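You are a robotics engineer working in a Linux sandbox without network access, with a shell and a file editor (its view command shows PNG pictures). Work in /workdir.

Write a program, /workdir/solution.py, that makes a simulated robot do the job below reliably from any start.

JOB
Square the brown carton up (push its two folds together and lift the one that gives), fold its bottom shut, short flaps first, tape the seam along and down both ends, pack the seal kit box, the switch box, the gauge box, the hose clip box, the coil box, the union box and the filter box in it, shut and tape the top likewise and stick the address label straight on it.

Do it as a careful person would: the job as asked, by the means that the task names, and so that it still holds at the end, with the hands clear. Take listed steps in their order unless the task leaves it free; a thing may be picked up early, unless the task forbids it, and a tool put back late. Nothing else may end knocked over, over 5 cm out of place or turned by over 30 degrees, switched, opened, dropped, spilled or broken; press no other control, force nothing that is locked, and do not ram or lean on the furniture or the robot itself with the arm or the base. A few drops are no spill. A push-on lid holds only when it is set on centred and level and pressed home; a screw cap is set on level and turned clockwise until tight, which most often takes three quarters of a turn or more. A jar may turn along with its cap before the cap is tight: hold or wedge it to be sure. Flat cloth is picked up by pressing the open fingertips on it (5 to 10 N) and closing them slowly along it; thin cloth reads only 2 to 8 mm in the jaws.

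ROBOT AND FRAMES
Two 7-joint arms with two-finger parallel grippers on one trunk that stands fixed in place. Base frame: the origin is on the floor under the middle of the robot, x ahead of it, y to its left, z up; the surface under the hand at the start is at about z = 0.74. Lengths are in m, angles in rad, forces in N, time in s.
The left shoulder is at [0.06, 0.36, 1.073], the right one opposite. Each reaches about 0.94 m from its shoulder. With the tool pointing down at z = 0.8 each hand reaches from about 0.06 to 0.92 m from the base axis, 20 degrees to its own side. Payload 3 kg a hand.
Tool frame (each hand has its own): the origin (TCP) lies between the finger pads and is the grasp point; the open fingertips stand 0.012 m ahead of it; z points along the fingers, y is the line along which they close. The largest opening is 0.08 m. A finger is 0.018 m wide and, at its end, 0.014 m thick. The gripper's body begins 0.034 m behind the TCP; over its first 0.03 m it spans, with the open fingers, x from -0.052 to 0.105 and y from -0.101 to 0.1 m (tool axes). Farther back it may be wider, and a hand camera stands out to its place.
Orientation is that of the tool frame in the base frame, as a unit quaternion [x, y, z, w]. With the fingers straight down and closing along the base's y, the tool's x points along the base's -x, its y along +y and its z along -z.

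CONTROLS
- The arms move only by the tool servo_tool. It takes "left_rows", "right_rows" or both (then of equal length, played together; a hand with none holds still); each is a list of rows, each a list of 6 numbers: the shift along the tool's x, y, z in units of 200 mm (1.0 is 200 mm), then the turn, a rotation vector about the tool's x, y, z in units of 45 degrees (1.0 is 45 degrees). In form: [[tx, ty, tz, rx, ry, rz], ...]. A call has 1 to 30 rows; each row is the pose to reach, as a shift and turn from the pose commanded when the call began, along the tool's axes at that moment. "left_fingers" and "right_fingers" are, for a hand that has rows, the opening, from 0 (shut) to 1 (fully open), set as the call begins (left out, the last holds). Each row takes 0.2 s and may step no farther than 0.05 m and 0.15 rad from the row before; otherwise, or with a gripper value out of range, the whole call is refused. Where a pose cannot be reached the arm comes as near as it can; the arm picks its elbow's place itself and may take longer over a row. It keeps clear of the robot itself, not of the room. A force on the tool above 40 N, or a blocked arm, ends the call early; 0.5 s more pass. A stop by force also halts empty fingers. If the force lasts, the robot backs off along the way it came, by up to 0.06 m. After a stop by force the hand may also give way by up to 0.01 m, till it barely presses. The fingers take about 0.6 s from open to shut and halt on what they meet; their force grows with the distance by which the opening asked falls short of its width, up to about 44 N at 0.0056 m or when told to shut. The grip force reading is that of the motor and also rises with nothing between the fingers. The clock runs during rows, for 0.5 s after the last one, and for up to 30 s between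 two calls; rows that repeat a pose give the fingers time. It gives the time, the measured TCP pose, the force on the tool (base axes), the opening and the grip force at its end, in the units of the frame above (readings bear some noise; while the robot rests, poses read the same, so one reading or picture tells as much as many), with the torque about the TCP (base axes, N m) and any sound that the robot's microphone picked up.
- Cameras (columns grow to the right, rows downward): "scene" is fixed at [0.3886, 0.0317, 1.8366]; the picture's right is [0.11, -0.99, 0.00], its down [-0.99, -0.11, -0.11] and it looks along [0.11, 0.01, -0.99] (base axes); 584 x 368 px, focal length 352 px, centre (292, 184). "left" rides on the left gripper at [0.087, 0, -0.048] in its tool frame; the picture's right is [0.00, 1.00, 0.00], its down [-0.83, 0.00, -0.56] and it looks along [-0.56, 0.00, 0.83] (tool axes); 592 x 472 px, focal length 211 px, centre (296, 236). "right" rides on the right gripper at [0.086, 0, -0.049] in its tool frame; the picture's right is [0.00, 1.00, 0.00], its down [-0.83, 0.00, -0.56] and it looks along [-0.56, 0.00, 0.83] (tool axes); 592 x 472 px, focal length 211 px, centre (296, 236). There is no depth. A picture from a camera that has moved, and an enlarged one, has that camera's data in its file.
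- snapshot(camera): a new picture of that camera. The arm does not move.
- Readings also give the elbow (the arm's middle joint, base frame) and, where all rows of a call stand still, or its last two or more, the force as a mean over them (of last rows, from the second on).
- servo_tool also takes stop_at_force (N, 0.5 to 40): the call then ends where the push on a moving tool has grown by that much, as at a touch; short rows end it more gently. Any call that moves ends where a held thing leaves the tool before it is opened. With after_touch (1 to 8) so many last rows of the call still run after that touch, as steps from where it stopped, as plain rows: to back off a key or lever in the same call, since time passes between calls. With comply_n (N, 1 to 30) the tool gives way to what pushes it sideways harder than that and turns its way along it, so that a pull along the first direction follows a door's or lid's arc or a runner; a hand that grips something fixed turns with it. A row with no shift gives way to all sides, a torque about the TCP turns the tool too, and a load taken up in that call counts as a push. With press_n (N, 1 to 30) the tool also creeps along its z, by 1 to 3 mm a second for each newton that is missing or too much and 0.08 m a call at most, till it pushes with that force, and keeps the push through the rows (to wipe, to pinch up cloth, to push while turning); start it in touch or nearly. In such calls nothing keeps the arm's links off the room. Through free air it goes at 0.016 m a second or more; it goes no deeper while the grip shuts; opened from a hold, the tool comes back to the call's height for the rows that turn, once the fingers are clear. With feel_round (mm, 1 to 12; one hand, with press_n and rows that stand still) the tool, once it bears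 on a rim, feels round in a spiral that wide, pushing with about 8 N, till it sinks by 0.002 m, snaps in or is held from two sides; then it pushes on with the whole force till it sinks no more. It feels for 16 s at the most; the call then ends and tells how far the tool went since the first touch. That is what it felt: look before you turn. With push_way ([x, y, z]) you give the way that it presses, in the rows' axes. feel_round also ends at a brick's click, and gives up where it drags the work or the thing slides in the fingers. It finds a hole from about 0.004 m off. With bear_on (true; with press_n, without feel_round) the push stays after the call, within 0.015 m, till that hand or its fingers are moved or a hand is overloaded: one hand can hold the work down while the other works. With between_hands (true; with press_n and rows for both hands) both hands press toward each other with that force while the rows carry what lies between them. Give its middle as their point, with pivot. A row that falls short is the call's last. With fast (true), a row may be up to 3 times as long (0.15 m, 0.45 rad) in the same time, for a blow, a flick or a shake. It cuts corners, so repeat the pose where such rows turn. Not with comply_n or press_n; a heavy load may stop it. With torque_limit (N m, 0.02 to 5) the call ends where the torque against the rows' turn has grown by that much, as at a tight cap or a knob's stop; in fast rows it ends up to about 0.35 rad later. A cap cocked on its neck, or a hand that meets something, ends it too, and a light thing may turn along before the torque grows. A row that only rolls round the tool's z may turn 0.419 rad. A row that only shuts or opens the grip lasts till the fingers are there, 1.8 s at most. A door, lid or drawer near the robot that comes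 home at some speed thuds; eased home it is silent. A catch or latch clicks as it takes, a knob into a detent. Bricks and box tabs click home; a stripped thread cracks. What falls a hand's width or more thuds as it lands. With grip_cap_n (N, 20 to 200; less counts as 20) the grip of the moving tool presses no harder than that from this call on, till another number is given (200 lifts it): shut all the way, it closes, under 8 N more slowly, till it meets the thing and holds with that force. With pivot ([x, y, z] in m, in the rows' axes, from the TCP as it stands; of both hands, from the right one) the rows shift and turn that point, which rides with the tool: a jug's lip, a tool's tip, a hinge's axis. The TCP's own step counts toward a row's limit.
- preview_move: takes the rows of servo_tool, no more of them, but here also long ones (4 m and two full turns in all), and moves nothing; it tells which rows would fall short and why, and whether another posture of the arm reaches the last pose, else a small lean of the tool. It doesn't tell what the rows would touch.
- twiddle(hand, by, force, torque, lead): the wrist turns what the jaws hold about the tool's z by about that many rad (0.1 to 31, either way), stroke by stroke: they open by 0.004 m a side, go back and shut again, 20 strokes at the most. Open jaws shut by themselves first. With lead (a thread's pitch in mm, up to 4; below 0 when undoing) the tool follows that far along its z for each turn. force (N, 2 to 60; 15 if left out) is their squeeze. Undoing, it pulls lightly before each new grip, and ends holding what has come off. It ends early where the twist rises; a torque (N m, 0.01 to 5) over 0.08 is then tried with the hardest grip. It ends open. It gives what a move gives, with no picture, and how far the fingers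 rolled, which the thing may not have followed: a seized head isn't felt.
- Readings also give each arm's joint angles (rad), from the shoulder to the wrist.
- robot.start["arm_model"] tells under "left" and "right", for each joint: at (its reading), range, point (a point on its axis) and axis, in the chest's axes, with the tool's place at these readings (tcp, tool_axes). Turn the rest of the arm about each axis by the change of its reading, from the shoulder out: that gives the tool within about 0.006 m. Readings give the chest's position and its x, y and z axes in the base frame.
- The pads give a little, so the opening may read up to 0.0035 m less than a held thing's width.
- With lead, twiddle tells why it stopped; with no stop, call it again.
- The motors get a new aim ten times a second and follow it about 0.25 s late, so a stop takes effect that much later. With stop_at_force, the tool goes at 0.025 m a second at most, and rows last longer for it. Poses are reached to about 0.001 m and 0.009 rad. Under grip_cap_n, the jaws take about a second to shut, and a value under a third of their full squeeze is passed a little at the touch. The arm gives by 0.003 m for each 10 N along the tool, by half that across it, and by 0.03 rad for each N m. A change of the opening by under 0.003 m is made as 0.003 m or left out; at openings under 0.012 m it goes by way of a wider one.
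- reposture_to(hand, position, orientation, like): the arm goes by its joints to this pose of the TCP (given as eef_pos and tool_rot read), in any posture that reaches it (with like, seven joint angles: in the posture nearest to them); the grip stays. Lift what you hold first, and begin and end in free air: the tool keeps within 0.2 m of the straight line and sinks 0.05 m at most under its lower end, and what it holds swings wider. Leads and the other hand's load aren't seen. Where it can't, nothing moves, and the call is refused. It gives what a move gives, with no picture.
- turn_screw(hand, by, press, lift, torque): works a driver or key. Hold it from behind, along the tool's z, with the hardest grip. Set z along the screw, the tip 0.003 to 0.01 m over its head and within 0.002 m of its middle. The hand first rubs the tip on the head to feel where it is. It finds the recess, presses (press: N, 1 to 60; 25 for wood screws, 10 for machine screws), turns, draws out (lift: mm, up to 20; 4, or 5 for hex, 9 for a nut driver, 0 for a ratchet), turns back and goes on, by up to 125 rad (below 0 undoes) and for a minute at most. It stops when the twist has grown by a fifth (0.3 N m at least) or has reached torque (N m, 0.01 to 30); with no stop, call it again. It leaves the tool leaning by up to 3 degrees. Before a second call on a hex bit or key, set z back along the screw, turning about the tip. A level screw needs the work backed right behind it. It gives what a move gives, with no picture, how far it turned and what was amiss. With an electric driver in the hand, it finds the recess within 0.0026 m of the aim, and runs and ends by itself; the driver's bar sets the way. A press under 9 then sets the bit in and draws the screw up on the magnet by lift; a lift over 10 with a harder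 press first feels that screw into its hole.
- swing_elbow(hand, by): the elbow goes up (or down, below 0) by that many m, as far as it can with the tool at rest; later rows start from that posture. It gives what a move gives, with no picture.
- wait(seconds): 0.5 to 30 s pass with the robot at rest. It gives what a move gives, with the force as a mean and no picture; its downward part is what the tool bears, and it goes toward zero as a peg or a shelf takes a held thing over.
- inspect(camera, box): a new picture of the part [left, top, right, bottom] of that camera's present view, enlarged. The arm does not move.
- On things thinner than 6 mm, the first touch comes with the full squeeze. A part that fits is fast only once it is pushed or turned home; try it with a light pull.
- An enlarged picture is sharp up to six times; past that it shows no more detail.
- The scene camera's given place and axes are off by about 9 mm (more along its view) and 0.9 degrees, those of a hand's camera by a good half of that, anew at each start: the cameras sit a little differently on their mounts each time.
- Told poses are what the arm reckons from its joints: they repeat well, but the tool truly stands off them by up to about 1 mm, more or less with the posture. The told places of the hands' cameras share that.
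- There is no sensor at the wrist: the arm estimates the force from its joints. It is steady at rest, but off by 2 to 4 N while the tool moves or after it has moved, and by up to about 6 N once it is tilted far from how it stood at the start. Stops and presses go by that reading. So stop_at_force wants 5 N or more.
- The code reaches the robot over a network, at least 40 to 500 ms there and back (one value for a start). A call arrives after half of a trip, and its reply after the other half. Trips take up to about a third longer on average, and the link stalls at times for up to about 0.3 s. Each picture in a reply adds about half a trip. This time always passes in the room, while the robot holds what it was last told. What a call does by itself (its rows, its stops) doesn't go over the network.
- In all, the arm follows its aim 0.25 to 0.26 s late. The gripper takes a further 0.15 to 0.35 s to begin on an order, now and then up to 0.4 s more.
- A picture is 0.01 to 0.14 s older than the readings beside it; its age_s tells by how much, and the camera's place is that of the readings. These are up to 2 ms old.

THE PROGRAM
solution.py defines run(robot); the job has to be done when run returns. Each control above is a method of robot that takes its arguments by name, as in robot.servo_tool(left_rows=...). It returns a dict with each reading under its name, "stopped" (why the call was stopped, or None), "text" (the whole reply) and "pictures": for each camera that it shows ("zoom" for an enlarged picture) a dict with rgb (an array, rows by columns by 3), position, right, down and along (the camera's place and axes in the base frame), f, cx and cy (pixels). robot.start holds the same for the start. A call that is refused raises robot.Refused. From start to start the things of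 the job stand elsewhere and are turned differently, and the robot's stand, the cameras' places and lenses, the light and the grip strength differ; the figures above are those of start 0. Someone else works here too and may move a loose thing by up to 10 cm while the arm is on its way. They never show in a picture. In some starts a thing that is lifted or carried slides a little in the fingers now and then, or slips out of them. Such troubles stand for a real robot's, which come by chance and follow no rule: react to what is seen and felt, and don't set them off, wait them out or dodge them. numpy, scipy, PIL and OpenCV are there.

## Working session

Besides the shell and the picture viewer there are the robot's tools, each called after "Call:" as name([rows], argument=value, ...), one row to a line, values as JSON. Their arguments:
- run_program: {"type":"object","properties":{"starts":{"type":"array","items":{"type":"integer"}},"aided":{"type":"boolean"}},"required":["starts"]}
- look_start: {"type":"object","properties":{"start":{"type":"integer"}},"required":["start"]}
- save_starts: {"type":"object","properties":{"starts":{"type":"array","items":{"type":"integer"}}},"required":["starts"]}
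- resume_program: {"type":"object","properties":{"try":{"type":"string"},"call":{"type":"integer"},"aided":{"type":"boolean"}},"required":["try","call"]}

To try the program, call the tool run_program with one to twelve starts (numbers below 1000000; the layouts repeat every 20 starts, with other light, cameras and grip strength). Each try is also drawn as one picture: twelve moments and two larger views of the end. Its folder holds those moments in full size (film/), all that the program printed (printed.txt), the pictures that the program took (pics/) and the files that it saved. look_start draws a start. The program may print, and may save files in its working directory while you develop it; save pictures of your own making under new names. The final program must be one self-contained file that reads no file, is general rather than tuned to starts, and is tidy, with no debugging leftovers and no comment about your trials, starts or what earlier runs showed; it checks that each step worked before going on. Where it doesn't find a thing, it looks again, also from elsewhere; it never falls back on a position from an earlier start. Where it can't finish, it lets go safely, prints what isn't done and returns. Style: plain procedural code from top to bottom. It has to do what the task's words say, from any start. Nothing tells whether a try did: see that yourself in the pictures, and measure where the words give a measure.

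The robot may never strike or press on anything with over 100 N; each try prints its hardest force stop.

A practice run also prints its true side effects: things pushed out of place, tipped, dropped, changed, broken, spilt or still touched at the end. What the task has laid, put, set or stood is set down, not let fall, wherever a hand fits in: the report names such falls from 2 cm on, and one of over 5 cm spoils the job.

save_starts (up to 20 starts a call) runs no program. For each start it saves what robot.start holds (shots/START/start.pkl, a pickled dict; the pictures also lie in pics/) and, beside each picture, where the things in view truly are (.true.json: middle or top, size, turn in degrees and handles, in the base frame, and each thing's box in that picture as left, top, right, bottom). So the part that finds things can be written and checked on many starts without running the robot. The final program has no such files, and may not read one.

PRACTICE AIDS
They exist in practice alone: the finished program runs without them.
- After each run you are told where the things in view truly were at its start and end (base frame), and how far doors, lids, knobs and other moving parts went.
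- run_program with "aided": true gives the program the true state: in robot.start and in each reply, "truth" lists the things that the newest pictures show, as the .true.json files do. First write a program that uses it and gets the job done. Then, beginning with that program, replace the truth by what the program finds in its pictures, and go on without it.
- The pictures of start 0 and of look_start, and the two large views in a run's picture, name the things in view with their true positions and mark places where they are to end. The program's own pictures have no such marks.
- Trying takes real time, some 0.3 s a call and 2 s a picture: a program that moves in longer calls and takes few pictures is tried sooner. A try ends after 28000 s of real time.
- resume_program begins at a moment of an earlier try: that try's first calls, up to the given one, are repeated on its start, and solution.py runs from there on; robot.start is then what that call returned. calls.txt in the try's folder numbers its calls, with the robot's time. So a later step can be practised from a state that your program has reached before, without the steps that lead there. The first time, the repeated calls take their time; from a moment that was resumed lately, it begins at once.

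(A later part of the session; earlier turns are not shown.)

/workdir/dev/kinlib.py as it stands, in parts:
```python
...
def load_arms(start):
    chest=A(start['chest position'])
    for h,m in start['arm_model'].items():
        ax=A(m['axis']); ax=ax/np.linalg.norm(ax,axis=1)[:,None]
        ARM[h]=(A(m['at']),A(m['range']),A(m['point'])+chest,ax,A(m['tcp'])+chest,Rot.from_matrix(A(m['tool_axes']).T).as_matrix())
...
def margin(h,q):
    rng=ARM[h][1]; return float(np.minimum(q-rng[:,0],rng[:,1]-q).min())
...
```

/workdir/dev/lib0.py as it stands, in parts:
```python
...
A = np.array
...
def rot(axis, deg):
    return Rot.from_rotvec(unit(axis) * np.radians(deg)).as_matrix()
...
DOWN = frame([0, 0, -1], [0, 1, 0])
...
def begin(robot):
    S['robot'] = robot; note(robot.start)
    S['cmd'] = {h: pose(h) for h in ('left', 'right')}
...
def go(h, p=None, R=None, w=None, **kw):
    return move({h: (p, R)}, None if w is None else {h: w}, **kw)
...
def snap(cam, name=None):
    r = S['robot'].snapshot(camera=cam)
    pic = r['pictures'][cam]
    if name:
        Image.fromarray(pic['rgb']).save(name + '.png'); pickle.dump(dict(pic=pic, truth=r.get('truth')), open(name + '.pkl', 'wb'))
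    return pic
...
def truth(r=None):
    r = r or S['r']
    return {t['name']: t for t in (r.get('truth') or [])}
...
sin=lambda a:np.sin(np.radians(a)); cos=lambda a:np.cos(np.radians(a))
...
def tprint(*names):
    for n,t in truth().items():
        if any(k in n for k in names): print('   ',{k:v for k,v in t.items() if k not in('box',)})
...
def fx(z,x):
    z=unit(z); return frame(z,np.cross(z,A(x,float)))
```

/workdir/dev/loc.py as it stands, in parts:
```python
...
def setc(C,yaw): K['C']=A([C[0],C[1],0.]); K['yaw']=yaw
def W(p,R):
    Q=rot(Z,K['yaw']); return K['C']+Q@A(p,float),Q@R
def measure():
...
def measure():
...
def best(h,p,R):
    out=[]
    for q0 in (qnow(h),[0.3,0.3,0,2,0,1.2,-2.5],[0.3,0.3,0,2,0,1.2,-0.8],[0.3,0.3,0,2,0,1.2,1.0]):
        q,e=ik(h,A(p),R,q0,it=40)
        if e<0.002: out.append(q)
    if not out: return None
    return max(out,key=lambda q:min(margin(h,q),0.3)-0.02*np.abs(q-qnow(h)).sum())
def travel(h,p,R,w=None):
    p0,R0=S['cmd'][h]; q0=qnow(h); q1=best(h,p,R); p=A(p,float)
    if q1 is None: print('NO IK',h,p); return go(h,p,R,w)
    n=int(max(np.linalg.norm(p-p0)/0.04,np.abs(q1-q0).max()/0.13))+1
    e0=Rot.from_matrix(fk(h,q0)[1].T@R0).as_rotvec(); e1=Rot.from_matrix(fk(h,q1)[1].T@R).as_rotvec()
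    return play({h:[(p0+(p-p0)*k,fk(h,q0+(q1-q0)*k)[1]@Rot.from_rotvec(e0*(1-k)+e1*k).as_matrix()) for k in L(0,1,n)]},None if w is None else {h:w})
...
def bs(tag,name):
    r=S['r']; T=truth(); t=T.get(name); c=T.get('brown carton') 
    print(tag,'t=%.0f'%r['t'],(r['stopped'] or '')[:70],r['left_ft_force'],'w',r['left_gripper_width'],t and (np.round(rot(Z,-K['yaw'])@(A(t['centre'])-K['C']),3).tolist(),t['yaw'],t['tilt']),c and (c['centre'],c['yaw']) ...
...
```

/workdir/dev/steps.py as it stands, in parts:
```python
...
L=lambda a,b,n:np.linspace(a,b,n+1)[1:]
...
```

```bash
cd /workdir; cat dev/loc.py dev/p16.py dev/mk.sh
```

```text
K={}
def setc(C,yaw): K['C']=A([C[0],C[1],0.]); K['yaw']=yaw
def W(p,R):
    Q=rot(Z,K['yaw']); return K['C']+Q@A(p,float),Q@R
def measure():
    snap('scene'); T=truth(); t=T['brown carton inside']
    w={n[13:]:A(v['centre']) for n,v in T.items() if n.endswith('wall')}; w['front wall']=A(T['brown carton']['centre']) if 'brown carton' in T else None
    y=t['yaw']; y=K['yaw']+(y-K['yaw']+90)%180-90
    rack=[v['now'] for n,v in T.items() if n.endswith('back wall')]+[180-v['now'] for n,v in T.items() if n.endswith('left wall') or n.endswith('right wall')]
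    c=A(t['top']); a=t['yaw']
    if rack:
        d=0.0853*sin(rack[0]-90)
        print('   rack',rack[0])
    setc(c,y); print('   carton',K['C'],K['yaw'],t['top'][2],{k:v is not None and np.round(rot(Z,-y)@(v-K['C']),4).tolist() for k,v in w.items()})
def turn_to(h,sg,ztip,D,yaw):
    """pinch the long flap on side sg"""
    R=fx([0,0,-1],[-1,0,0])
    P=lambda dz=0:W([0,sg*0.087,ztip-0.012+dz],R)
    jump(h,*P(0.08)); go(h,w=0.04); go(h,*P(),step=0.02); go(h,w=0); go(h)
    C0,y0=K['C'],K['yaw']; path=[]
    n=int(abs(yaw-y0)/5)+int(np.linalg.norm(A(D)-C0[:2])/0.015)+1
    for k in L(0,1,n):
        setc(C0[:2]*(1-k)+A(D)*k,y0*(1-k)+yaw*k); path.append(P())
    play({h:path}); go(h,w=0.04); go(h,*P(0.08)); cs('turned')
def lflap(zh,sg,b,s,gap=0.0,dz=0.0,tau=45,off=0.0):
    return W(*sidepose([0,0],0.0853,zh+dz,sg,b,s,gap,tau,off))
BOTH=(('left',1),('right',-1))
def fold_longs(zh):
    s=lambda b:np.interp(b,[45,90],[0.062,0.05])
    F=lambda bs,gap=0.0:play({h:[lflap(zh,sg,b,s(b),gap) for b in bs] for h,sg in BOTH})
    move({h:lflap(zh,sg,0,0.062,0.06,0.1) for h,sg in BOTH},{'left':0,'right':0})
    F([0],0.03); F([0],0.008)
    for a,b in[(-4,20),(20,45),(45,70),(70,92)]:
        r=F(L(a,b,6)); cs(b)
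        if r['stopped']: return
    note(S['robot'].wait(seconds=10)); cs('held')
    F(L(92,30,8)); cs('back')
    move({h:lflap(zh,sg,0,0.062,0.06,0.1) for h,sg in BOTH}); cs('free')
def tape(zt,look=False):
    r=0.0115; E=0.1235+r
    G=lambda x,z,th:W(*gunpose([x,0,z],[-1,0,0],th))
    hold=lambda dz:W([-0.07,0,zt+0.012+dz],DOWN)
    jump('left',*hold(0.1)); go('left',w=0.08); go('left',*hold(0.04)); go('left',*hold(-0.008),step=0.005); gs('hold')
    go('right',*G(E+0.03,zt+0.05,100)); go('right',*G(E+0.015,zt-0.055,105),step=0.02); gs('pre')
    go('right',*G(E-0.008,zt-0.055,105),step=0.004); gs('press')
    go('right',*G(E-0.008,zt-0.008,105),step=0.006); gs('up')
    go('right',*G(E-0.004,zt+r+0.006,100),step=0.004); gs('up3')
    go('right',*G(0.114,zt+r+0.004,90),step=0.004); gs('over')
    go('right',*G(0.114,zt+r,85),step=0.002); gs('down')
    go('right',*G(0.03,zt+r,80),step=0.008); gs('top')
    go('left',*hold(0.04),step=0.01)
    sh=lambda dz:W(*sidehold([0,0],zt,0.02,dz))
    go('left',*W([-0.07,0.13,zt+0.08],DOWN)); jump('left',*W(*sidehold([0,0.06],zt,0.02,0.06))); go('left',*sh(0.02),w=0.06); go('left',*sh(-0.009),step=0.003); gs('side')
    go('right',*G(-0.04,zt+r,70),step=0.008); gs('top3')
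    go('right',*G(-0.116,zt+r-0.001,45),step=0.008,turn=0.05); gs('top4')
    go('right',*G(-E-0.014,zt+r+0.002,30),step=0.005); gs('beyond')
    go('right',*G(-E-0.014,zt-0.014,12),step=0.005); gs('below')
    x=-E+0.001
    go('right',*G(x,zt-0.014,12),step=0.003); gs('in')
    go('right',*G(x,zt-0.04,12),step=0.005); gs('dn1')
    go('right',*G(x,zt-0.075,12),step=0.005); gs('dn2')
    for th in (24,36,44,52):
        go('right',*G(x-0.003*(th-12)/40,zt-0.075,th),turn=0.05); gs(th)
    go('right',*G(-E-0.03,zt-0.075,50),step=0.005); gs('off')
    go('right',*G(-E-0.04,zt+0.05,70),step=0.02); gs('off')
    go('left',*sh(0.06),step=0.01); gs('free')
def measure():
    T={}
    for cam in ('scene','left','right'):
        snap(cam); T.update(truth())
        w={n[13:]:A(v['centre']) for n,v in T.items() if n.endswith('wall')}
        if 'brown carton' in T: w['front wall']=A(T['brown carton']['centre'])
        pairs=[(w[a]+w[b])/2 for a,b in(('front wall','back wall'),('left wall','right wall')) if a in w and b in w]
        if pairs and ('brown carton' in T or 'brown carton inside' in T): break
    y=(T.get('brown carton inside') or T['brown carton'])['yaw']; y=K['yaw']+(y-K['yaw']+90)%180-90
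    c=np.mean(pairs,0); setc(c,y); print('   carton',np.round(c,4),y,{k:np.round(rot(Z,-y)@(v-K['C']),4).tolist() for k,v in w.items()})
def clampw(P,yaw,a,half,beta=10):
    Q=rot(Z,yaw)@rot([0,1,0],a); out={}
    for h,sg in BOTH:
        R0=fx([0,-sg*cos(beta),-sin(beta)],[0,0,1])
        out[h]=(A(P)+Q@(A([0,sg*half,0])-R0@A([0.006,0,0.012])),Q@R0)
    return out
def both(ps): return play({h:[p[h] for p in ps] for h in('left','right')})
def flip(G):
    tight=0.0888-0.005
    P=W([0.03,0,0.876],DOWN)[0]; y=K['yaw']
    for h,Q in clampw(P+[0,0,0.17],y,45,0.16).items(): jump(h,*Q)
    move(clampw(P,y,45,0.12),{'left':0.07,'right':0.07}); cs('pre')
    move(clampw(P,y,45,0.096),step=0.01); move(clampw(P,y,45,tight),step=0.002); cs('squeeze')
    move(clampw(P+[0,0,0.03],y,45,tight),step=0.01); cs('lift')
    P1=A([G[0]-0.04,G[1],0.8935]); P0=P+[0,0,0.03]
    both([clampw(P0+(P1+[0,0,0.075]-P0)*k,y*(1-k),45,tight) for k in L(0,1,8)])
    both([clampw(P1+[0,0,0.075],0,a,tight) for a in L(45,-45,15)]); cs('turned')
    move(clampw(P1+[0,0,0.012],0,-45,tight),step=0.02); move(clampw(P1,0,-45,tight),step=0.002); cs('down')
    move(clampw(P1,0,-45,0.12),step=0.005); cs('free'); snap('scene'); tprint('wall')
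    P2=P1+[0.037,0,0.015]
    both([clampw(P2+[0,0,0.02],0,a,0.12) for a in L(-45,85,16)]); move(clampw(P2,0,85,0.12))
    move(clampw(P2,0,85,0.096),step=0.01); move(clampw(P2,0,85,tight),step=0.002); cs('squeeze')
    move(clampw(P2+[0,0,0.045],0,85,tight),step=0.01); cs('lift')
    P3=A([G[0]-0.045,G[1],0.831]); P0=P2+[0,0,0.045]
    both([clampw(P0+(P3+[0,0,0.125]-P0)*k,0,85-90*k,tight) for k in L(0,1,15)]); cs('turned')
    move(clampw(P3+[0,0,0.012],0,-5,tight),step=0.02); move(clampw(P3,0,-5,tight),step=0.002); cs('down')
    move(clampw(P3,0,-5,0.12),step=0.005); cs('free')
    move(clampw(P3+[0,0,0.2],0,-5,0.17)); setc(G,0)

def qnow(h): return A(S['r'][h+'_joint angles'],float)
def best(h,p,R):
    out=[]
    for q0 in (qnow(h),[0.3,0.3,0,2,0,1.2,-2.5],[0.3,0.3,0,2,0,1.2,-0.8],[0.3,0.3,0,2,0,1.2,1.0]):
        q,e=ik(h,A(p),R,q0,it=40)
        if e<0.002: out.append(q)
    if not out: return None
    return max(out,key=lambda q:min(margin(h,q),0.3)-0.02*np.abs(q-qnow(h)).sum())
def travel(h,p,R,w=None):
    p0,R0=S['cmd'][h]; q0=qnow(h); q1=best(h,p,R); p=A(p,float)
    if q1 is None: print('NO IK',h,p); return go(h,p,R,w)
    n=int(max(np.linalg.norm(p-p0)/0.04,np.abs(q1-q0).max()/0.13))+1
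    e0=Rot.from_matrix(fk(h,q0)[1].T@R0).as_rotvec(); e1=Rot.from_matrix(fk(h,q1)[1].T@R).as_rotvec()
    return play({h:[(p0+(p-p0)*k,fk(h,q0+(q1-q0)*k)[1]@Rot.from_rotvec(e0*(1-k)+e1*k).as_matrix()) for k in L(0,1,n)]},None if w is None else {h:w})
BOXES=[('seal kit box',.090,.052,.024,1,1,.035,.0665),('switch box',.072,.042,.028,1,-1,.035,.0665),('gauge box',.055,.055,.036,-1,1,.042,.063),
 ('hose clip box',.060,.048,.030,-1,-1,.035,.0665),('coil box',.052,.046,.040,1,-1,.033,.031),('union box',.058,.040,.026,-1,0,.036,0),('filter box',.042,.042,.038,1,0,.034,0)]
def bs(tag,name):
    r=S['r']; T=truth(); t=T.get(name); c=T.get('brown carton') 
    print(tag,'t=%.0f'%r['t'],(r['stopped'] or '')[:70],r['left_ft_force'],'w',r['left_gripper_width'],t and (np.round(rot(Z,-K['yaw'])@(A(t['centre'])-K['C']),3).tolist(),t['yaw'],t['tilt']),c and (c['centre'],c['yaw']))
def pack(box,pos,yaw):
    name,l,w,ht,lane,end,c,far=box; h='left'
    pos=A([pos[0],pos[1],0.74+ht-0.002])
    cands=[]
    for a in (yaw,yaw+180):
        R=fx([0,0,-1],[cos(a),sin(a),0]); p=pos+R[:,0]*(c-0.0265); q=best(h,p,R)
        if q is not None: cands.append((R[0,0]-min(margin(h,q),0.3)*5,p,R))
    _,p,R=min(cands,key=lambda x:x[0])
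    travel(h,[p[0],p[1],1.02],R,w+0.016); go(h,p+[0,0,0.03]); go(h,p,step=0.008); f0=S['r']['left_ft_force']
    go(h,w=0); go(h); bs('shut',name)
    go(h,p+[0,0,0.03],step=0.015); bs('lift',name); go(h,[p[0],p[1],1.0])
    def H(x,z,tilt): return W([x,lane*0.0265,z],rot([0,1,0],-tilt)@fx([0,0,-1],[0,-lane,0]))
    e=end or 1
    x0=0.013 if (not end and lane==1) else 0
    travel(h,*H(x0,1.0,0)); bs('over',name)
    zf=0.7435+ht-0.002
    go(h,*H(x0,0.95,0)); go(h,*H(x0,0.83,0),step=0.02); bs('in',name)
    if end:
        go(h,*H(e*0.012,0.82,e*10),step=0.01);  go(h,*H(e*0.023,zf+0.015,e*10),step=0.01); go(h,*H(e*0.023,zf+0.005,e*10),step=0.003); bs('low',name)
        go(h,w=w+0.012); go(h); bs('open',name)
        go(h,*H(e*0.016,zf+0.03,e*10),step=0.01); go(h,*H(0,zf+0.032,0),w=0); go(h)
        go(h,*H(-e*0.022,zf+0.03,-e*10),step=0.01); go(h,*H(-e*0.022,zf+0.004,-e*10),step=0.006); bs('behind',name)
        xe=min(0.014,far-0.0125)
        go(h,*H(0,zf+0.002,0),step=0.005); go(h,*H(e*xe,min(zf,0.768),0),step=0.005); bs('push1',name)
        for ww in L(0,2*(far-xe-0.0125),4): go(h,w=ww)
        bs('push2',name)
        go(h,*H(0,0.83,0),step=0.02)
    else:
        go(h,*H(x0,zf+0.012,0),step=0.015); go(h,*H(x0,zf+0.001,0),step=0.003); bs('low',name)
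        go(h,w=w+0.012); go(h); bs('open',name); go(h,*H(x0,0.83,0),step=0.02)
    go(h,*H(0,1.0,0)); bs('out',name)
BOXES=[('seal kit box',.090,.052,.024,1,1,.033,.062),('switch box',.042,.072,.028,1,-1,.030,.044),('gauge box',.055,.055,.036,-1,1,.040,.06),
 ('hose clip box',.048,.060,.030,-1,-1,.032,.055),('coil box',.052,.046,.040,1,0,.036,0),('union box',.058,.040,.026,-1,0,.036,0),('filter box',.042,.042,.038,1,0,.034,0)]
def pack(box,pos,yaw):
    name,l,w,ht,lane,end,c,far=box; h='left'
    if l<w: yaw+=90
    pos=A([pos[0],pos[1],0.74+ht])
    cands=[]
    for a in (yaw,yaw+180):
        R=fx([0,0,-1],[cos(a),sin(a),0]); p=pos+R[:,0]*(c-0.0265); q=best(h,p,R)
        if q is not None: cands.append((R[0,0]-min(margin(h,q),0.3)*5,p,R))
    _,p,R=min(cands,key=lambda x:x[0])
    travel(h,[p[0],p[1],1.02],R,min(0.08,w+0.016)); go(h,p+[0,0,0.03]); go(h,p,step=0.008)
    go(h,w=0); bs('shut',name)
    go(h,p+[0,0,0.03],step=0.015); bs('lift',name); go(h,[p[0],p[1],1.0])
    def H(x,z): return W([x,lane*0.0265,z],fx([0,0,-1],[0,-lane,0]))
    travel(h,*H(0,1.0)); bs('over',name)
    zf=max(0.773,0.747+ht+0.001)
    go(h,*H(0,0.95)); go(h,*H(0,0.83),step=0.02); bs('in',name)
    x=end*0.013
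    go(h,*H(x,zf+0.012),step=0.015); go(h,*H(x,zf),step=0.004); bs('low',name)
    go(h,w=min(0.08,w+0.01)); bs('open',name)
    if end:
        rear=0.013-w/2
        go(h,*H(x,zf+0.022),step=0.015); go(h,*H(-x,zf+0.022),w=0.012); go(h)
        top=0.7435+ht+0.012
        go(h,*H(-x,top+0.004),step=0.006);  go(h,*H(-x,top-0.001),step=0.002); bs('press',name)
        go(h,*H(x,top+0.001),step=0.004); bs('drag1',name)
        need=far-rear-0.026
        for k in L(0,1,3): go(h,*H(x,top+0.001+0.001*k),w=min(0.08,0.012+2*need*k)); bs('drag2',name)
    go(h,*H(x,0.81),step=0.02); go(h,*H(0,0.83)); go(h,*H(0,1.0)); bs('out',name)
def run(robot):
    begin(robot); load_arms(robot.start)
    setc((0.531,-0.16),0); measure()
    travel('right',[0.45,-0.45,1.1],DOWN)
    at=[(0.443,0.269,-68),(0.666,0.285,-169),(0.53,0.206,104),(0.724,0.108,-52),(0.743,0.205,144),(0.534,0.112,-128),(0.737,0.017,18)]
    for k,(b,a) in enumerate(list(zip(BOXES,at))[:4]):
        pack(b,a[:2],a[2]); snap('left','k%d'%k); measure()
    tprint('box')
cd /workdir; cat dev/lib0.py dev/kinlib.py dev/steps.py dev/loc.py dev/$1.py > solution.py
```

```bash
cd /workdir
cat > dev/p17.py <<'E'
# name, l, w, h, lane, centre y, lean, support z, push
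BOXES=[('seal kit box',.090,.052,.024,1,.032,25,.7435,0),('switch box',.072,.042,.028,1,.036,25,.771,1),('gauge box',.055,.055,.036,-1,.047,25,.7435,1),
 ('hose clip box',.060,.048,.030,-1,.037,0,.7435,0),('coil box',.052,.046,.040,1,.034,0,.7435,0),('union box',.058,.040,.026,1,.034,0,.7835,0),('filter box',.042,.042,.038,-1,.034,0,.7735,0)]
def where(name):
    for cam in ('left','scene'):
        snap(cam); t=truth().get(name)
        if t: return t
def pack(box,pos,yaw):
    name,l,w,ht,lane,c,lean,zs,push=box; h='left'
    pos=A([pos[0],pos[1],0.74+ht])
    cands=[]
    for a in (yaw,yaw+180):
        R=fx([0,0,-1],[cos(a),sin(a),0]); p=pos+R[:,0]*(c-0.0265); q=best(h,p,R)
        if q is not None: cands.append((R[0,0]-min(margin(h,q),0.3)*5,p,R))
    _,p,R=min(cands,key=lambda x:x[0])
    travel(h,[p[0],p[1],1.02],R,min(0.08,w+0.016)); go(h,p+[0,0,0.03]); go(h,p,step=0.008)
    go(h,w=0); bs('shut',name)
    r=go(h,p+[0,0,0.03],step=0.015); bs('lift',name)
    if r['stopped']: return False
    r=go(h,[p[0],p[1],1.0])
    if r['stopped']: return False
    def H(x,z,a=0): return W([x,lane*0.0265,z],rot([0,1,0],a)@fx([0,0,-1],[0,-lane,0]))
    x=-0.031 if lean else 0
    r=travel(h,*H(x,1.0,lean)); bs('over',name)
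    if r['stopped']: return False
    zf=max(0.773,zs+ht*cos(lean)+w/2*sin(lean)+0.002)
    go(h,*H(x,0.93,lean)); bs('in0',name); go(h,*H(x,zf+0.015,lean),step=0.02); bs('in',name)
    go(h,*H(x,zf,lean),step=0.004); bs('low',name)
    go(h,w=min(0.08,w+0.012)); bs('open',name)
    go(h,*H(x+0.02*sin(lean),zf+0.025,lean),step=0.01); bs('off',name)
    if push:
        z=zs+ht+0.025
        go(h,*H(0.003,z,0),w=0); go(h); go(h,*H(0.003,0.774),step=0.01); bs('behind',name)
        go(h,*H(-0.008,0.774),step=0.004); bs('push1',name)
        for ww in L(0,0.08,4): go(h,w=ww)
        bs('push2',name)
        go(h,*H(0,0.80),step=0.01); x=0; lean=0
    go(h,*H(x,1.0,lean)); bs('out',name)
    return True
def run(robot):
    begin(robot); load_arms(robot.start)
    setc((0.531,-0.16),0); measure()
    travel('right',[0.45,-0.45,1.1],DOWN)
    at=[(0.443,0.269,-68),(0.666,0.285,-169),(0.53,0.206,104),(0.724,0.108,-52),(0.743,0.205,144),(0.534,0.112,-128),(0.737,0.017,18)]
    for k,(b,a) in enumerate(zip(BOXES,at)):
        while not pack(b,a[:2],a[2]):
            travel('left',[a[0]-0.05,a[1],1.02],DOWN,0.08); t=where(b[0]); print('again',t); a=(*t['centre'][:2],t['yaw'])
        go('left',*W([0.05,0,1.05],DOWN)) if 0 else 0
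        snap('left','k%d'%k); measure()
    tprint('box')
E
sh dev/mk.sh p17; ls runs | tail -3
```

```text
050_start15
051_start15
052_start15
```

Call:
resume_program(try="050_start15", call=182, aided=true)

```text
start 15: the program ran to its end; ended at 656 s after 128 calls; force stops 0; side effects: none; picture: runs/053_start15/film.png
truly, at the start (base frame, m): brown carton middle [0.56, -0.115, 0.742], turned -90.0 degrees; seal kit box middle [0.443, 0.269, 0.752], turned -68.0 degrees; brown carton inside top [0.515, -0.115, 0.828], turned -90.0 degrees; switch box middle [0.666, 0.285, 0.754], turned -169.0 degrees; gauge box middle [0.53, 0.206, 0.758], turned 104.0 degrees; hose clip box middle [0.724, 0.108, 0.755], turned -52.0 degrees; coil box middle [0.743, 0.205, 0.76], turned 144.0 degrees; union box middle [0.534, 0.112, 0.753], turned -128.0 degrees; filter box middle [0.737, 0.017, 0.759], turned 18.0 degrees; address label middle [0.79, -0.4, 0.815], turned -90.0 degrees; brown carton back wall middle [0.56, -0.285, 0.752], turned to 178.0 degrees (shut 90.0, open 0.0); brown carton back bottom flap middle [0.466, -0.285, 0.752], turned to 0.0 degrees (shut 90.0, open 0.0); brown carton back top flap middle [0.654, -0.285, 0.752], turned to 0.0 degrees (shut 90.0, open 0.0); brown carton front bottom flap middle [0.466, -0.115, 0.742], turned to 0.0 degrees (shut 90.0, open 0.0); brown carton left wall middle [0.56, -0.08, 0.749], turned to 2.0 degrees (shut 90.0, open 0.0); brown carton left bottom flap middle [0.47, -0.08, 0.749], turned to 0.0 degrees (shut 90.0, open 0.0)
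truly, at the end (base frame, m): brown carton middle [0.529, -0.247, 0.792], turned 179.0 degrees; seal kit box middle [0.439, -0.13, 0.759], turned 89.0 degrees; switch box middle [0.433, -0.12, 0.785], turned -92.0 degrees; gauge box middle [0.441, -0.211, 0.765], turned 102.0 degrees; hose clip box middle [0.526, -0.199, 0.759], turned -90.0 degrees; coil box middle [0.527, -0.126, 0.763], turned -91.0 degrees; union box middle [0.528, -0.126, 0.796], turned -91.0 degrees; filter box middle [0.526, -0.196, 0.793], turned -91.0 degrees; address label middle [0.79, -0.4, 0.815], turned -90.0 degrees; brown carton front top flap middle [0.529, -0.247, 0.886], turned to 0.4 degrees (shut 90.0, open 0.0); brown carton back top flap middle [0.527, -0.074, 0.886], turned to 0.3 degrees (shut 90.0, open 0.0); brown carton right top flap middle [0.406, -0.158, 0.882], turned to 0.0 degrees (shut 90.0, open 0.0); brown carton left top flap middle [0.649, -0.163, 0.882], turned to 0.5 degrees (shut 90.0, open 0.0); brown carton back wall middle [0.527, -0.074, 0.792], turned to 92.2 degrees (shut 90.0, open 0.0); brown carton right wall middle [0.406, -0.158, 0.792], turned to 87.8 degrees (shut 90.0, open 0.0); brown carton left wall middle [0.65, -0.163, 0.792], turned to 87.8 degrees (shut 90.0, open 0.0)
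truly, parts that move: brown carton back wall turns from 90 (shut) to 0 (open) degrees: 178 at the start, 92.2 to 178 on the way, 92.2 at the end; brown carton back bottom flap turns from 90 (shut) to 0 (open) degrees: 0 at the start, 0 to 90 on the way, 90 at the end; brown carton back top flap turns from 90 (shut) to 0 (open) degrees: 0 at the start, 0 to 2.2 on the way, 0.3 at the end; brown carton front bottom flap turns from 90 (shut) to 0 (open) degrees: 0 at the start, 0 to 90.1 on the way, 90.1 at the end; brown carton left wall turns from 90 (shut) to 0 (open) degrees: 2 at the start, 2 to 87.8 on the way, 87.8 at the end; brown carton left bottom flap turns from 90 (shut) to 0 (open) degrees: 0 at the start, 0 to 89.9 on the way, 89.8 at the end; brown carton front top flap turns from 90 (shut) to 0 (open) degrees: 1 at the start, 0.4 to 1 on the way, 0.4 at the end; brown carton right top flap turns from 90 (shut) to 0 (open) degrees: 0 at the start, 0 to 0 on the way, 0 at the end
 179.0)
off t=630  [0.5, 1.6, -1.7] w 0.0516 ([-0.001, 0.034, 0.796], -91.0, 0) ([0.529, -0.247, 0.792], 179.0)
out t=632  [1.6, 0.7, -1.0] w 0.0516 ([-0.001, 0.034, 0.796], -91.0, 0) ([0.529, -0.247, 0.792], 179.0)
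   carton [ 0.528  -0.1605  0.792 ] -1.0 {'back wall': [-0.0025, 0.0865, 0.792], 'right wall': [-0.122, 0.0004, 0.792], 'front wall': [0.0025, -0.0865, 0.792]}
shut t=640  [-1.1, 1.8, -0.5] w 0.0408 ([0.206, 0.181, 0.759], 18.0, 0) ([0.529, -0.247, 0.792], 179.0)
lift t=641  [-1.0, 1.4, -2.1] w 0.0408 ([0.206, 0.182, 0.789], 18.0, 0) ([0.529, -0.247, 0.792], 179.0)
over t=647  [1.8, 1.8, -1.2] w 0.0408 ([-0.0, -0.036, 0.982], -91.0, 0) ([0.529, -0.247, 0.792], 179.0)
in0 t=648  [0.1, 0.8, -2.6] w 0.0408 ([-0.001, -0.036, 0.911], -91.0, 1) ([0.529, -0.247, 0.792], 179.0)
in t=650  [-1.1, 1.7, -0.3] w 0.0408 ([-0.001, -0.036, 0.81], -91.0, 0) ([0.529, -0.247, 0.792], 179.0)
low t=651  [0.3, 1.6, -1.0] w 0.0412 ([-0.001, -0.036, 0.795], -91.0, 0) ([0.529, -0.247, 0.792], 179.0)
open t=652  [-0.1, 1.6, -0.9] w 0.054 ([-0.001, -0.036, 0.793], -91.0, 0) ([0.529, -0.247, 0.792], 179.0)
off t=654  [-0.2, 2.4, -1.5] w 0.054 ([-0.001, -0.036, 0.793], -91.0, 0) ([0.529, -0.247, 0.792], 179.0)
out t=655  [-0.2, 2.7, -2.3] w 0.054 ([-0.001, -0.036, 0.793], -91.0, 0) ([0.529, -0.247, 0.792], 179.0)
   carton [ 0.528  -0.1605  0.792 ] -1.0 {'back wall': [-0.0025, 0.0865, 0.792], 'right wall': [-0.122, 0.0004, 0.792], 'front wall': [0.0025, -0.0865, 0.792]}
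    {'name': 'seal kit box', 'centre': [0.439, -0.13, 0.759], 'size': [0.09, 0.052, 0.024], 'yaw': 89.0, 'tilt': 0, 'foot_top_z': [0.747, 0.771]}
    {'name': 'switch box', 'centre': [0.433, -0.12, 0.785], 'size': [0.072, 0.042, 0.028], 'yaw': -92.0, 'tilt': 0, 'foot_top_z': [0.771, 0.799]}
    {'name': 'gauge box', 'centre': [0.441, -0.211, 0.765], 'size': [0.055, 0.055, 0.036], 'yaw': 102.0, 'tilt': 0, 'foot_top_z': [0.747, 0.783]}
    {'name': 'hose clip box', 'centre': [0.526, -0.199, 0.759], 'size': [0.06, 0.048, 0.03], 'yaw': -90.0, 'tilt': 0, 'foot_top_z': [0.744, 0.774]}
    {'name': 'coil box', 'centre': [0.527, -0.126, 0.763], 'size': [0.052, 0.046, 0.04], 'yaw': -91.0, 'tilt': 0, 'foot_top_z': [0.743, 0.783]}
    {'name': 'union box', 'centre': [0.528, -0.126, 0.796], 'size': [0.058, 0.04, 0.026], 'yaw': -91.0, 'tilt': 0, 'foot_top_z': [0.783, 0.809]}
    {'name': 'filter box', 'centre': [0.526, -0.196, 0.793], 'size': [0.042, 0.042, 0.038], 'yaw': -91.0, 'tilt': 0, 'foot_top_z': [0.774, 0.812]}
```

```bash
cd /workdir; grep -v "carton \[" runs/053_start15/printed.txt | cut -c1-150 | head -48; tail -2 runs/053_start15/calls.txt | cut -c1-100
```

```text
shut t=461  [0.4, 2.9, -1.6] w 0.05 ([-0.096, 0.428, 0.752], -68.0, 0) ([0.533, -0.247, 0.792], 179.0)
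lift t=462  [0.6, 2.6, -0.2] w 0.05 ([-0.097, 0.428, 0.781], -68.0, 0) ([0.533, -0.247, 0.792], 179.0)
over t=474  [-0.5, 2.2, -1.6] w 0.05 ([-0.037, 0.032, 0.99], 89.0, 25) ([0.533, -0.247, 0.792], 179.0)
in0 t=475  [0.5, 1.0, -2.1] w 0.05 ([-0.037, 0.031, 0.92], 89.0, 25) ([0.533, -0.247, 0.792], 179.0)
in t=477  [0.3, 2.5, -3.0] w 0.05 ([-0.037, 0.032, 0.783], 89.0, 25) ([0.533, -0.247, 0.792], 179.0)
low t=478  [-2.1, 4.6, -2.9] w 0.05 ([-0.035, 0.029, 0.775], 89.0, 24) ([0.533, -0.247, 0.793], 179.0)
open t=480  [-1.1, 6.2, -3.1] w 0.064 ([-0.042, 0.028, 0.759], 90.0, 0) ([0.534, -0.247, 0.793], 179.0)
off t=481  [-0.3, 2.4, -1.6] w 0.064 ([-0.042, 0.029, 0.759], 89.0, 0) ([0.534, -0.247, 0.793], 179.0)
out t=482  [0.6, 1.2, -1.8] w 0.064 ([-0.042, 0.029, 0.759], 89.0, 0) ([0.534, -0.247, 0.793], 179.0)
shut t=502  [-1.9, 1.9, 0.4] w 0.0412 ([0.126, 0.447, 0.754], -169.0, 0) ([0.534, -0.247, 0.793], 179.0)
lift t=503  [0.2, 1.2, -3.7] w 0.0412 ([0.125, 0.447, 0.784], -169.0, 0) ([0.534, -0.247, 0.793], 179.0)
over t=509  [0.0, 1.5, -1.0] w 0.0412 ([-0.038, 0.036, 0.989], -91.0, 25) ([0.534, -0.247, 0.793], 179.0)
in0 t=510  [0.6, 1.9, -2.0] w 0.0412 ([-0.038, 0.037, 0.919], -91.0, 25) ([0.534, -0.247, 0.793], 179.0)
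in t=512  [1.2, 2.3, -2.8] w 0.0412 ([-0.038, 0.037, 0.811], -91.0, 25) ([0.534, -0.247, 0.793], 179.0)
low t=513  [0.7, 2.2, -2.3] w 0.0412 ([-0.038, 0.037, 0.795], -91.0, 25) ([0.534, -0.247, 0.793], 179.0)
open t=514  [0.9, 2.1, -1.6] w 0.0544 ([-0.046, 0.037, 0.785], -88.0, 0) ([0.534, -0.247, 0.793], 179.0)
off t=515  [-0.1, 2.0, -1.3] w 0.0544 ([-0.046, 0.037, 0.785], -88.0, 0) ([0.534, -0.247, 0.793], 179.0)
behind t=520  [0.5, 1.9, -0.9] w 0.0 ([-0.046, 0.037, 0.785], -88.0, 0) ([0.534, -0.247, 0.793], 179.0)
push1 t=521  [1.6, 1.6, -0.6] w 0.0 ([-0.054, 0.038, 0.785], -92.0, 0) ([0.534, -0.247, 0.793], 179.0)
push2 t=526  [1.2, 1.6, -0.8] w 0.08 ([-0.096, 0.037, 0.785], -92.0, 0) ([0.534, -0.247, 0.793], 179.0)
out t=528  [-0.6, 1.3, -2.9] w 0.08 ([-0.096, 0.037, 0.785], -92.0, 0) ([0.534, -0.247, 0.793], 179.0)
shut t=539  [-1.0, 2.6, -1.6] w 0.0544 ([-0.009, 0.365, 0.758], 105.0, 0) ([0.534, -0.247, 0.793], 179.0)
lift t=540  [0.0, 3.1, -2.5] w 0.0544 ([-0.01, 0.365, 0.788], 105.0, 0) ([0.534, -0.247, 0.793], 179.0)
over t=545  [-0.4, 3.7, -3.6] w 0.0544 ([-0.039, -0.048, 0.985], 90.0, 25) ([0.534, -0.247, 0.793], 179.0)
in0 t=546  [0.9, 1.8, -3.9] w 0.0544 ([-0.039, -0.048, 0.915], 90.0, 25) ([0.534, -0.247, 0.793], 179.0)
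in t=548  [-0.1, 2.6, -2.3] w 0.0544 ([-0.04, -0.048, 0.789], 89.0, 25) ([0.534, -0.247, 0.793], 179.0)
low t=549  [0.5, 3.2, -1.7] w 0.0544 ([-0.039, -0.048, 0.774], 89.0, 25) ([0.534, -0.247, 0.793], 179.0)
open t=550  [0.5, 3.1, -0.8] w 0.0664 ([-0.047, -0.047, 0.765], 90.0, 0) ([0.534, -0.247, 0.792], 179.0)
off t=552  [0.4, 3.1, -1.7] w 0.0664 ([-0.047, -0.047, 0.765], 90.0, 0) ([0.534, -0.247, 0.792], 179.0)
behind t=556  [-0.6, 2.6, -1.3] w 0.0 ([-0.047, -0.047, 0.765], 90.0, 0) ([0.534, -0.247, 0.792], 179.0)
push1 t=557  [0.6, 3.3, -2.4] w 0.0 ([-0.052, -0.048, 0.765], 92.0, 0) ([0.534, -0.247, 0.792], 179.0)
push2 t=562  [0.1, 2.9, -2.4] w 0.0796 ([-0.09, -0.053, 0.765], 102.0, 0) ([0.529, -0.248, 0.792], 179.0)
out t=565  [0.7, 1.7, -0.7] w 0.0796 ([-0.09, -0.053, 0.765], 102.0, 0) ([0.529, -0.247, 0.792], 179.0)
shut t=572  [1.6, 1.2, -0.4] w 0.0476 ([0.19, 0.271, 0.755], -51.0, 0) ([0.529, -0.247, 0.792], 179.0)
lift t=574  [0.2, 1.8, -3.0] w 0.0476 ([0.191, 0.271, 0.785], -51.0, 0) ([0.529, -0.247, 0.792], 179.0)
over t=578  [-0.2, 2.0, -2.7] w 0.0476 ([-0.0, -0.039, 0.986], -90.0, 0) ([0.529, -0.247, 0.792], 179.0)
in0 t=578  [-0.7, 3.0, -1.8] w 0.0476 ([-0.0, -0.039, 0.916], -90.0, 0) ([0.529, -0.247, 0.792], 179.0)
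in t=580  [-0.2, 0.8, -1.6] w 0.0476 ([-0.0, -0.04, 0.777], -90.0, 0) ([0.529, -0.247, 0.792], 179.0)
low t=582  [-0.5, 1.3, -1.3] w 0.0476 ([-0.001, -0.039, 0.762], -90.0, 0) ([0.529, -0.247, 0.792], 179.0)
open t=583  [-0.5, 1.3, -0.7] w 0.0596 ([-0.001, -0.039, 0.759], -90.0, 0) ([0.529, -0.247, 0.792], 179.0)
off t=584  [-1.3, 2.6, -0.6] w 0.0596 ([-0.001, -0.039, 0.759], -90.0, 0) ([0.529, -0.247, 0.792], 179.0)
out t=586  [0.2, 1.6, -2.8] w 0.0596 ([-0.001, -0.039, 0.759], -90.0, 0) ([0.529, -0.247, 0.792], 179.0)
shut t=594  [0.0, 1.2, 0.1] w 0.0456 ([0.209, 0.368, 0.76], 144.0, 0) ([0.529, -0.247, 0.792], 179.0)
lift t=595  [0.7, 1.2, -2.9] w 0.0456 ([0.208, 0.369, 0.79], 144.0, 0) ([0.529, -0.247, 0.792], 179.0)
over t=602  [0.2, 2.6, -2.8] w 0.0456 ([-0.002, 0.036, 0.981], -91.0, 1) ([0.529, -0.247, 0.792], 179.0)
in0 t=603  [0.5, 2.5, -0.2] w 0.0456 ([-0.002, 0.035, 0.911], -91.0, 1) ([0.529, -0.247, 0.792], 179.0)
in t=604  [0.7, 2.7, -3.3] w 0.0456 ([-0.002, 0.035, 0.781], -91.0, 1) ([0.529, -0.247, 0.792], 179.0)
low t=606  [0.6, 1.7, -3.1] w 0.0456 ([-0.001, 0.035, 0.767], -91.0, 1) ([0.529, -0.247, 0.792], 179.0)
309 655.3 s snapshot
310 655.5 s snapshot
```

View /workdir/runs/053_start15/k6.png

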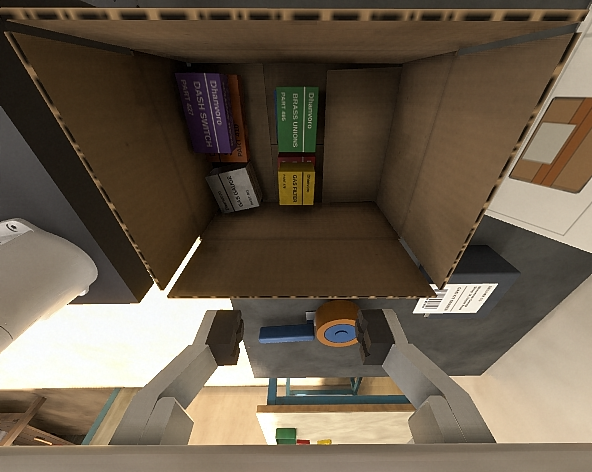

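```bash
cd /workdir; cat dev/p7.py dev/p8.py dev/p9.py dev/p12.py dev/p13.py dev/p14.py; cat runs/025_start15/printed.txt | cut -c1-170 | tail -22; cat runs/030_start15/printed.txt | cut -c1-170 | tail -22
```

```text
def run(robot):
    begin(robot)
    def state(tag):
        hb('right',tag); T=truth()
        g=T.get('blue tape gun'); c=T.get('brown carton') or T.get('brown carton left wall')
        print('     gun',g and (g['centre'],g['handles'],g['tilt'],g['yaw']),'carton',c and c['centre'],[n for n in T if 'tape' in n and 'gun' not in n])
    go('right',*gunpose([0.66,-0.08,0.80],[-1,0,0],75))
    lp,lR=look_pose([0.58,0.02,0.77],[0,-1,-0.6],0.22,[1,0,0])
    y=0.02
    move({'right':gunpose([0.6,y,0.80],[-1,0,0],75),'left':(lp,lR)})
    k=0
    for th,dz in [(75,0.006),(45,0.006),(100,0.006),(120,0.004)]:
        go('right',*gunpose([0.6,y,0.79],[-1,0,0],th))
        go('right',*gunpose([0.6,y,0.772],[-1,0,0],th),step=0.01)
        go('right',*gunpose([0.6,y,0.764-dz],[-1,0,0],th),step=0.002); note(robot.wait(seconds=1)); state('press %d'%th)
        go('right',*gunpose([0.52,y,0.764-dz],[-1,0,0],th),step=0.005); 
        pic=snap('left'); zoom_at('left',pic,[0.56,y,0.77],120,'b%d'%k); k+=1; state('rolled')
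        go('right',*gunpose([0.52,y,0.79],[-1,0,0],th),step=0.005); state('up')
        pic=snap('left'); zoom_at('left',pic,[0.56,y,0.77],120,'b%d'%k); k+=1
def run(robot):
    begin(robot)
    C=A([0.56,-0.278-0.012,0.868])   # grip centre
    def hands(C,a,half):
        Q=rot([0,1,0],a)
        return {'left':(C+[0,half-0.012,0],Q@fx([0,-1,0],[0,0,1])),'right':(C-[0,half-0.012,0],Q@fx([0,1,0],[0,0,1]))}
    move(hands(C+[0,0,0.15],0,0.19),{'left':0.05,'right':0.05}); show()
    move(hands(C,0,0.15)); cs('pre')
    move(hands(C,0,0.128),step=0.01); cs('near')
    move(hands(C,0,0.1205),step=0.002); cs('squeeze'); snap('scene','c0')
    C2=A([0.58,-0.2,0.98])
    move(hands(C+[0,0,0.04],0,0.1205),step=0.01); cs('lift')
    move(hands(C2,0,0.1205),step=0.02); cs('lift')
    move(hands(C2,90,0.1205),turn=0.1); cs('turned'); snap('scene','c1'); show(); tprint('carton')
    move(hands(A([0.58,-0.2,0.888]),90,0.1205),step=0.02); cs('low')
    move(hands(A([0.58,-0.2,0.875]),90,0.1205),step=0.002); cs('down')
    move(hands(A([0.58,-0.2,0.875]),90,0.15),step=0.005); cs('free')
    snap('scene','c2'); cs(); tprint('carton')
def run(robot):
    begin(robot); load_arms(robot.start)
    stand((0.55,-0.12),(0.55,-0.12))
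    snap('scene','c2'); cs()
def run(robot):
    begin(robot); load_arms(robot.start)
    go('right',[0.55,-0.36,1.1])
    close_long((0.558,-0.12),0.9265)
def run(robot):
    begin(robot); load_arms(robot.start)
    setc((0.557,-0.12),0)
    turn_to('left',1,1.005,(0.53,-0.14),30); measure()
    fold_longs(0.9265); measure()
    pick_gun([0.487,-0.578,0.769],5)
    tape(0.930)
    go('left',S['cmd']['left'][0]+[0,0.15,0.1])
    go('right',S['cmd']['right'][0]+[0.15,-0.15,0.0])
    put_gun([0.487,-0.578,0.769],5)
    peek('right',W([-0.26,-0.05,1.05],DOWN)[0],W([-0.12,0,0.89],DOWN)[0],'a0',90)
    peek('left',W([0.22,0.1,1.03],DOWN)[0],W([0.12,0,0.89],DOWN)[0],'a1',90)
def run(robot):
    begin(robot); load_arms(robot.start)
    N=A([0.487,-0.478,0.769])+0.19*A([cos(5),sin(5),0])+[0,-0.02,0]
    for k,(al,ya) in enumerate([([0,0,-1],[0,1,0]),([0,0.7,-0.7],[-1,0,0]),([0,-0.6,-0.8],[1,0,0]),([-0.5,0,-0.85],[0,-1,0])]):
        p,R=look_pose(N,al,0.2,ya)
        try:
            jump('right',p,R)
        except Exception as e:
            print(e); continue
        pic=snap('right'); zoom_at('right',pic,N,90,'g%d'%k)
pre t=88  L [1.4, 3.0, -2.2] R [-0.5, -0.6, -0.9] ([0.465, -0.121, 0.876], -91.0, 90) bbf=0 lbf=-0 ltf=-0 lw=92 rbf=0 rw=92 
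20 t=90  L [0.0, 9.1, -3.2] R [-0.8, -6.9, -1.1] ([0.467, -0.122, 0.881], -92.0, 89) bbf=0 fbf=0 lbf=19 lw=91 rbf=22 rw=91 
45 t=92  L [0.3, 7.4, -1.7] R [-0.7, -4.6, 1.9] ([0.467, -0.123, 0.876], -91.0, 90) bbf=0 fbf=0 lbf=42 lw=91 rbf=45 rw=91 
70 t=93  L [-0.5, 8.8, 0.8] R [0.4, -6.9, 3.0] ([0.467, -0.122, 0.876], -91.0, 90) bbf=0 bw=89 lbf=66 lw=91 rbf=68 rw=91 
90 t=95  L [0.5, 7.3, 1.1] R [-1.0, -4.0, 3.5] ([0.467, -0.123, 0.876], -91.0, 90) bbf=0 bw=89 lbf=88 lw=91 rbf=88 rw=91 
60 t=97  L [-0.5, 2.1, -0.1] R [-0.4, -0.2, -1.9] ([0.466, -0.122, 0.876], -91.0, 90) bbf=0 bw=89 lbf=59 lw=91 rbf=60 rw=91 
10 t=99  L [1.7, 2.7, -3.1] R [0.1, 1.8, -1.0] ([0.467, -0.122, 0.876], -91.0, 90) bbf=0 fbf=-1 lbf=44 lw=91 rbf=44 rw=91 
90 t=102  L [1.1, 5.3, 1.3] R [-0.5, -3.3, 3.5] ([0.467, -0.121, 0.876], -91.0, 90) bbf=0 bw=89 lbf=89 lw=91 rbf=88 rw=91 
held t=133  L [0.9, 4.5, 1.3] R [-0.6, -3.0, 3.3] ([0.467, -0.121, 0.876], -91.0, 90) bbf=0 bw=89 lbf=89 lw=91 rbf=88 rw=91 
60 t=135  L [1.5, 3.3, -2.9] R [-0.6, 1.8, -1.0] ([0.466, -0.121, 0.876], -91.0, 90) bbf=0 bw=89 lbf=60 lw=91 rbf=61 rw=91 
10 t=137  L [0.8, 1.8, -1.6] R [-0.9, 1.1, -0.7] ([0.466, -0.121, 0.876], -91.0, 90) bbf=0 fbf=-1 lbf=52 lw=91 rbf=52 rw=91 
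90 t=140  L [1.6, 7.8, 2.5] R [-1.1, -4.5, 2.6] ([0.467, -0.121, 0.876], -91.0, 90) bbf=0 bw=89 lbf=89 lw=91 rbf=88 rw=91 
110 t=141  L [0.7, 5.7, 3.1] R [-1.5, -1.8, 5.5] ([0.467, -0.121, 0.876], -91.0, 90) bbf=0 bw=89 lbf=109 lw=91 rbf=106 rw=91 
125 t=143  L [1.7, 1.4, 18.3] R [-2.3, 0.3, 22.2] ([0.468, -0.121, 0.876], -91.0, 90) bbf=0 bw=90 lbf=116 lw=90 rbf=115 rw=90 
135 t=144  L [3.2, -6.6, 28.7] R [-3.0, 6.7, 32.2] ([0.468, -0.121, 0.876], -91.0, 90) bbf=0 bw=90 lbf=120 lw=90 rbf=120 rw=90 
100 t=147  L [1.4, 1.5, -0.1] R [-0.5, 2.1, -1.7] ([0.467, -0.12, 0.876], -91.0, 90) bbf=0 bw=89 lbf=100 lw=91 rbf=99 rw=91 
40 t=149  L [1.6, 2.4, -1.8] R [-1.2, 1.7, -1.8] ([0.467, -0.12, 0.876], -91.0, 90) bbf=0 fbf=-1 lbf=68 lw=91 rbf=67 rw=91 
135 t=153  L [2.5, -6.2, 28.7] R [-0.7, 6.9, 34.2] ([0.469, -0.12, 0.876], -91.0, 90) bbf=0 bw=90 lbf=121 lw=90 rbf=121 rw=90 
held t=184  L [1.4, -4.8, 28.0] R [-0.4, 6.0, 32.6] ([0.469, -0.12, 0.876], -91.0, 90) bbf=0 bw=90 lbf=124 lw=90 rbf=124 rw=90 
100 t=186  L [-0.9, 0.5, -0.9] R [0.1, 1.1, -0.9] ([0.467, -0.12, 0.876], -90.0, 90) bbf=0 bw=90 lbf=100 lw=90 rbf=100 rw=90 
40 t=189  L [-0.2, 1.8, -3.0] R [-0.2, 0.9, -2.7] ([0.467, -0.12, 0.876], -90.0, 90) bbf=0 fbf=-2 lbf=75 lw=90 rbf=74 rw=90 
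rest t=219  L [-0.2, 1.9, -2.9] R [-0.3, 0.6, -2.6] ([0.467, -0.12, 0.876], -90.0, 90) bbf=0 fbf=-2 lbf=75 lw=90 rbf=74 rw=90 
  jump left [ 0.558 -0.094  1.066] [[1.48, 0.59, -0.97, 1.52, 0.5, 1.29, 2.03]]
1.03 t=214  L [0.8, 2.4, -1.4] R [-0.2, 0.4, 0.2] ([0.555, -0.207, 0.876], 0.0, 90) bbf=0 btf=1 bw=92 fbf=0 ftf=1 lbf=75 lw=88 rbf=74 rw=88 
1.0 t=216  L [0.0, 2.1, -0.7] R [-0.2, 0.7, 0.2] ([0.555, -0.207, 0.876], 0.0, 90) bbf=0 btf=1 bw=92 fbf=0 ftf=1 lbf=75 ltf=-0 lw=88 rbf=74 rtf=0 rw=88 
0.97 t=218  L [0.8, 2.9, -0.9] R [-0.3, 1.1, -0.3] ([0.555, -0.207, 0.876], 0.0, 90) bbf=0 btf=1 bw=92 fbf=0 ftf=1 lbf=75 ltf=-0 lw=88 rbf=74 rtf=0 rw=88 
0.945 t=220  L [1.4, 2.6, 0.6] R [-0.5, 1.1, -0.3] ([0.555, -0.207, 0.876], 0.0, 90) bbf=0 btf=1 bw=92 fbf=0 ftf=1 lbf=76 ltf=-0 lw=88 rbf=76 rtf=0 rw=88 
0.93 t=221  L [0.1, 3.6, 0.3] R [-0.3, 1.1, -0.3] ([0.555, -0.207, 0.876], 0.0, 90) bbf=0 btf=1 bw=92 fbf=0 ftf=1 lbf=86 ltf=-0 lw=88 rbf=86 rtf=0 rw=88 
0.92 t=223  L [-0.6, 4.5, 3.7] R [-0.3, 1.2, -0.3] ([0.555, -0.207, 0.876], 0.0, 90) bbf=0 btf=1 bw=92 fbf=0 ftf=1 lbf=94 ltf=-0 lw=88 rbf=94 rtf=0 rw=88 
0.91 t=224  L [0.2, 3.6, 6.8] R [-0.4, 1.2, -0.2] ([0.555, -0.207, 0.876], 0.0, 90) bbf=0 btf=1 bw=92 fbf=0 ftf=1 lbf=108 ltf=-0 lw=88 rbf=109 rtf=0 rw=88 
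0.9 t=225  L [0.4, 3.9, 10.3] R [-0.3, 1.1, -0.2] ([0.555, -0.207, 0.876], 0.0, 90) bbf=0 btf=1 bw=92 fbf=0 ftf=1 lbf=124 ltf=-0 lw=88 rbf=124 rtf=0 rw=88 
0.89 t=226  L [-0.1, 4.1, 8.7] R [-0.5, 1.1, -0.2] ([0.555, -0.207, 0.876], 0.0, 90) bbf=0 btf=1 bw=92 fbf=0 ftf=0 lbf=137 ltf=-0 lw=88 rbf=137 rtf=0 rw=88 
0.88 t=227  L [0.1, 4.2, 5.9] R [-0.5, 1.1, -0.3] ([0.555, -0.207, 0.876], 0.0, 90) bbf=-0 btf=1 bw=92 fbf=0 ftf=1 lbf=146 ltf=-0 lw=88 rbf=147 rtf=0 rw=88 
held t=243  L [-0.2, 3.8, 4.1] R [-0.5, 1.0, -0.2] ([0.555, -0.207, 0.876], 0.0, 90) bbf=-0 btf=0 bw=92 fbf=0 ftf=0 lbf=146 ltf=-0 lw=88 rbf=148 rtf=0 rw=88 
up t=249  L [0.3, 2.0, -2.5] R [-1.1, 0.9, -0.1] ([0.558, -0.207, 0.876], 1.0, 90) bbf=-0 btf=1 bw=91 fbf=0 ftf=1 lbf=89 ltf=-0 lw=89 rbf=90 rtf=0 rw=89 
free t=252  L [0.3, 1.9, -0.7] R [-1.0, 1.1, 0.0] ([0.558, -0.207, 0.876], 1.0, 90) bbf=-0 btf=1 bw=91 fbf=0 ftf=1 lbf=89 ltf=-0 lw=89 rbf=90 rtf=0 rw=89 
```

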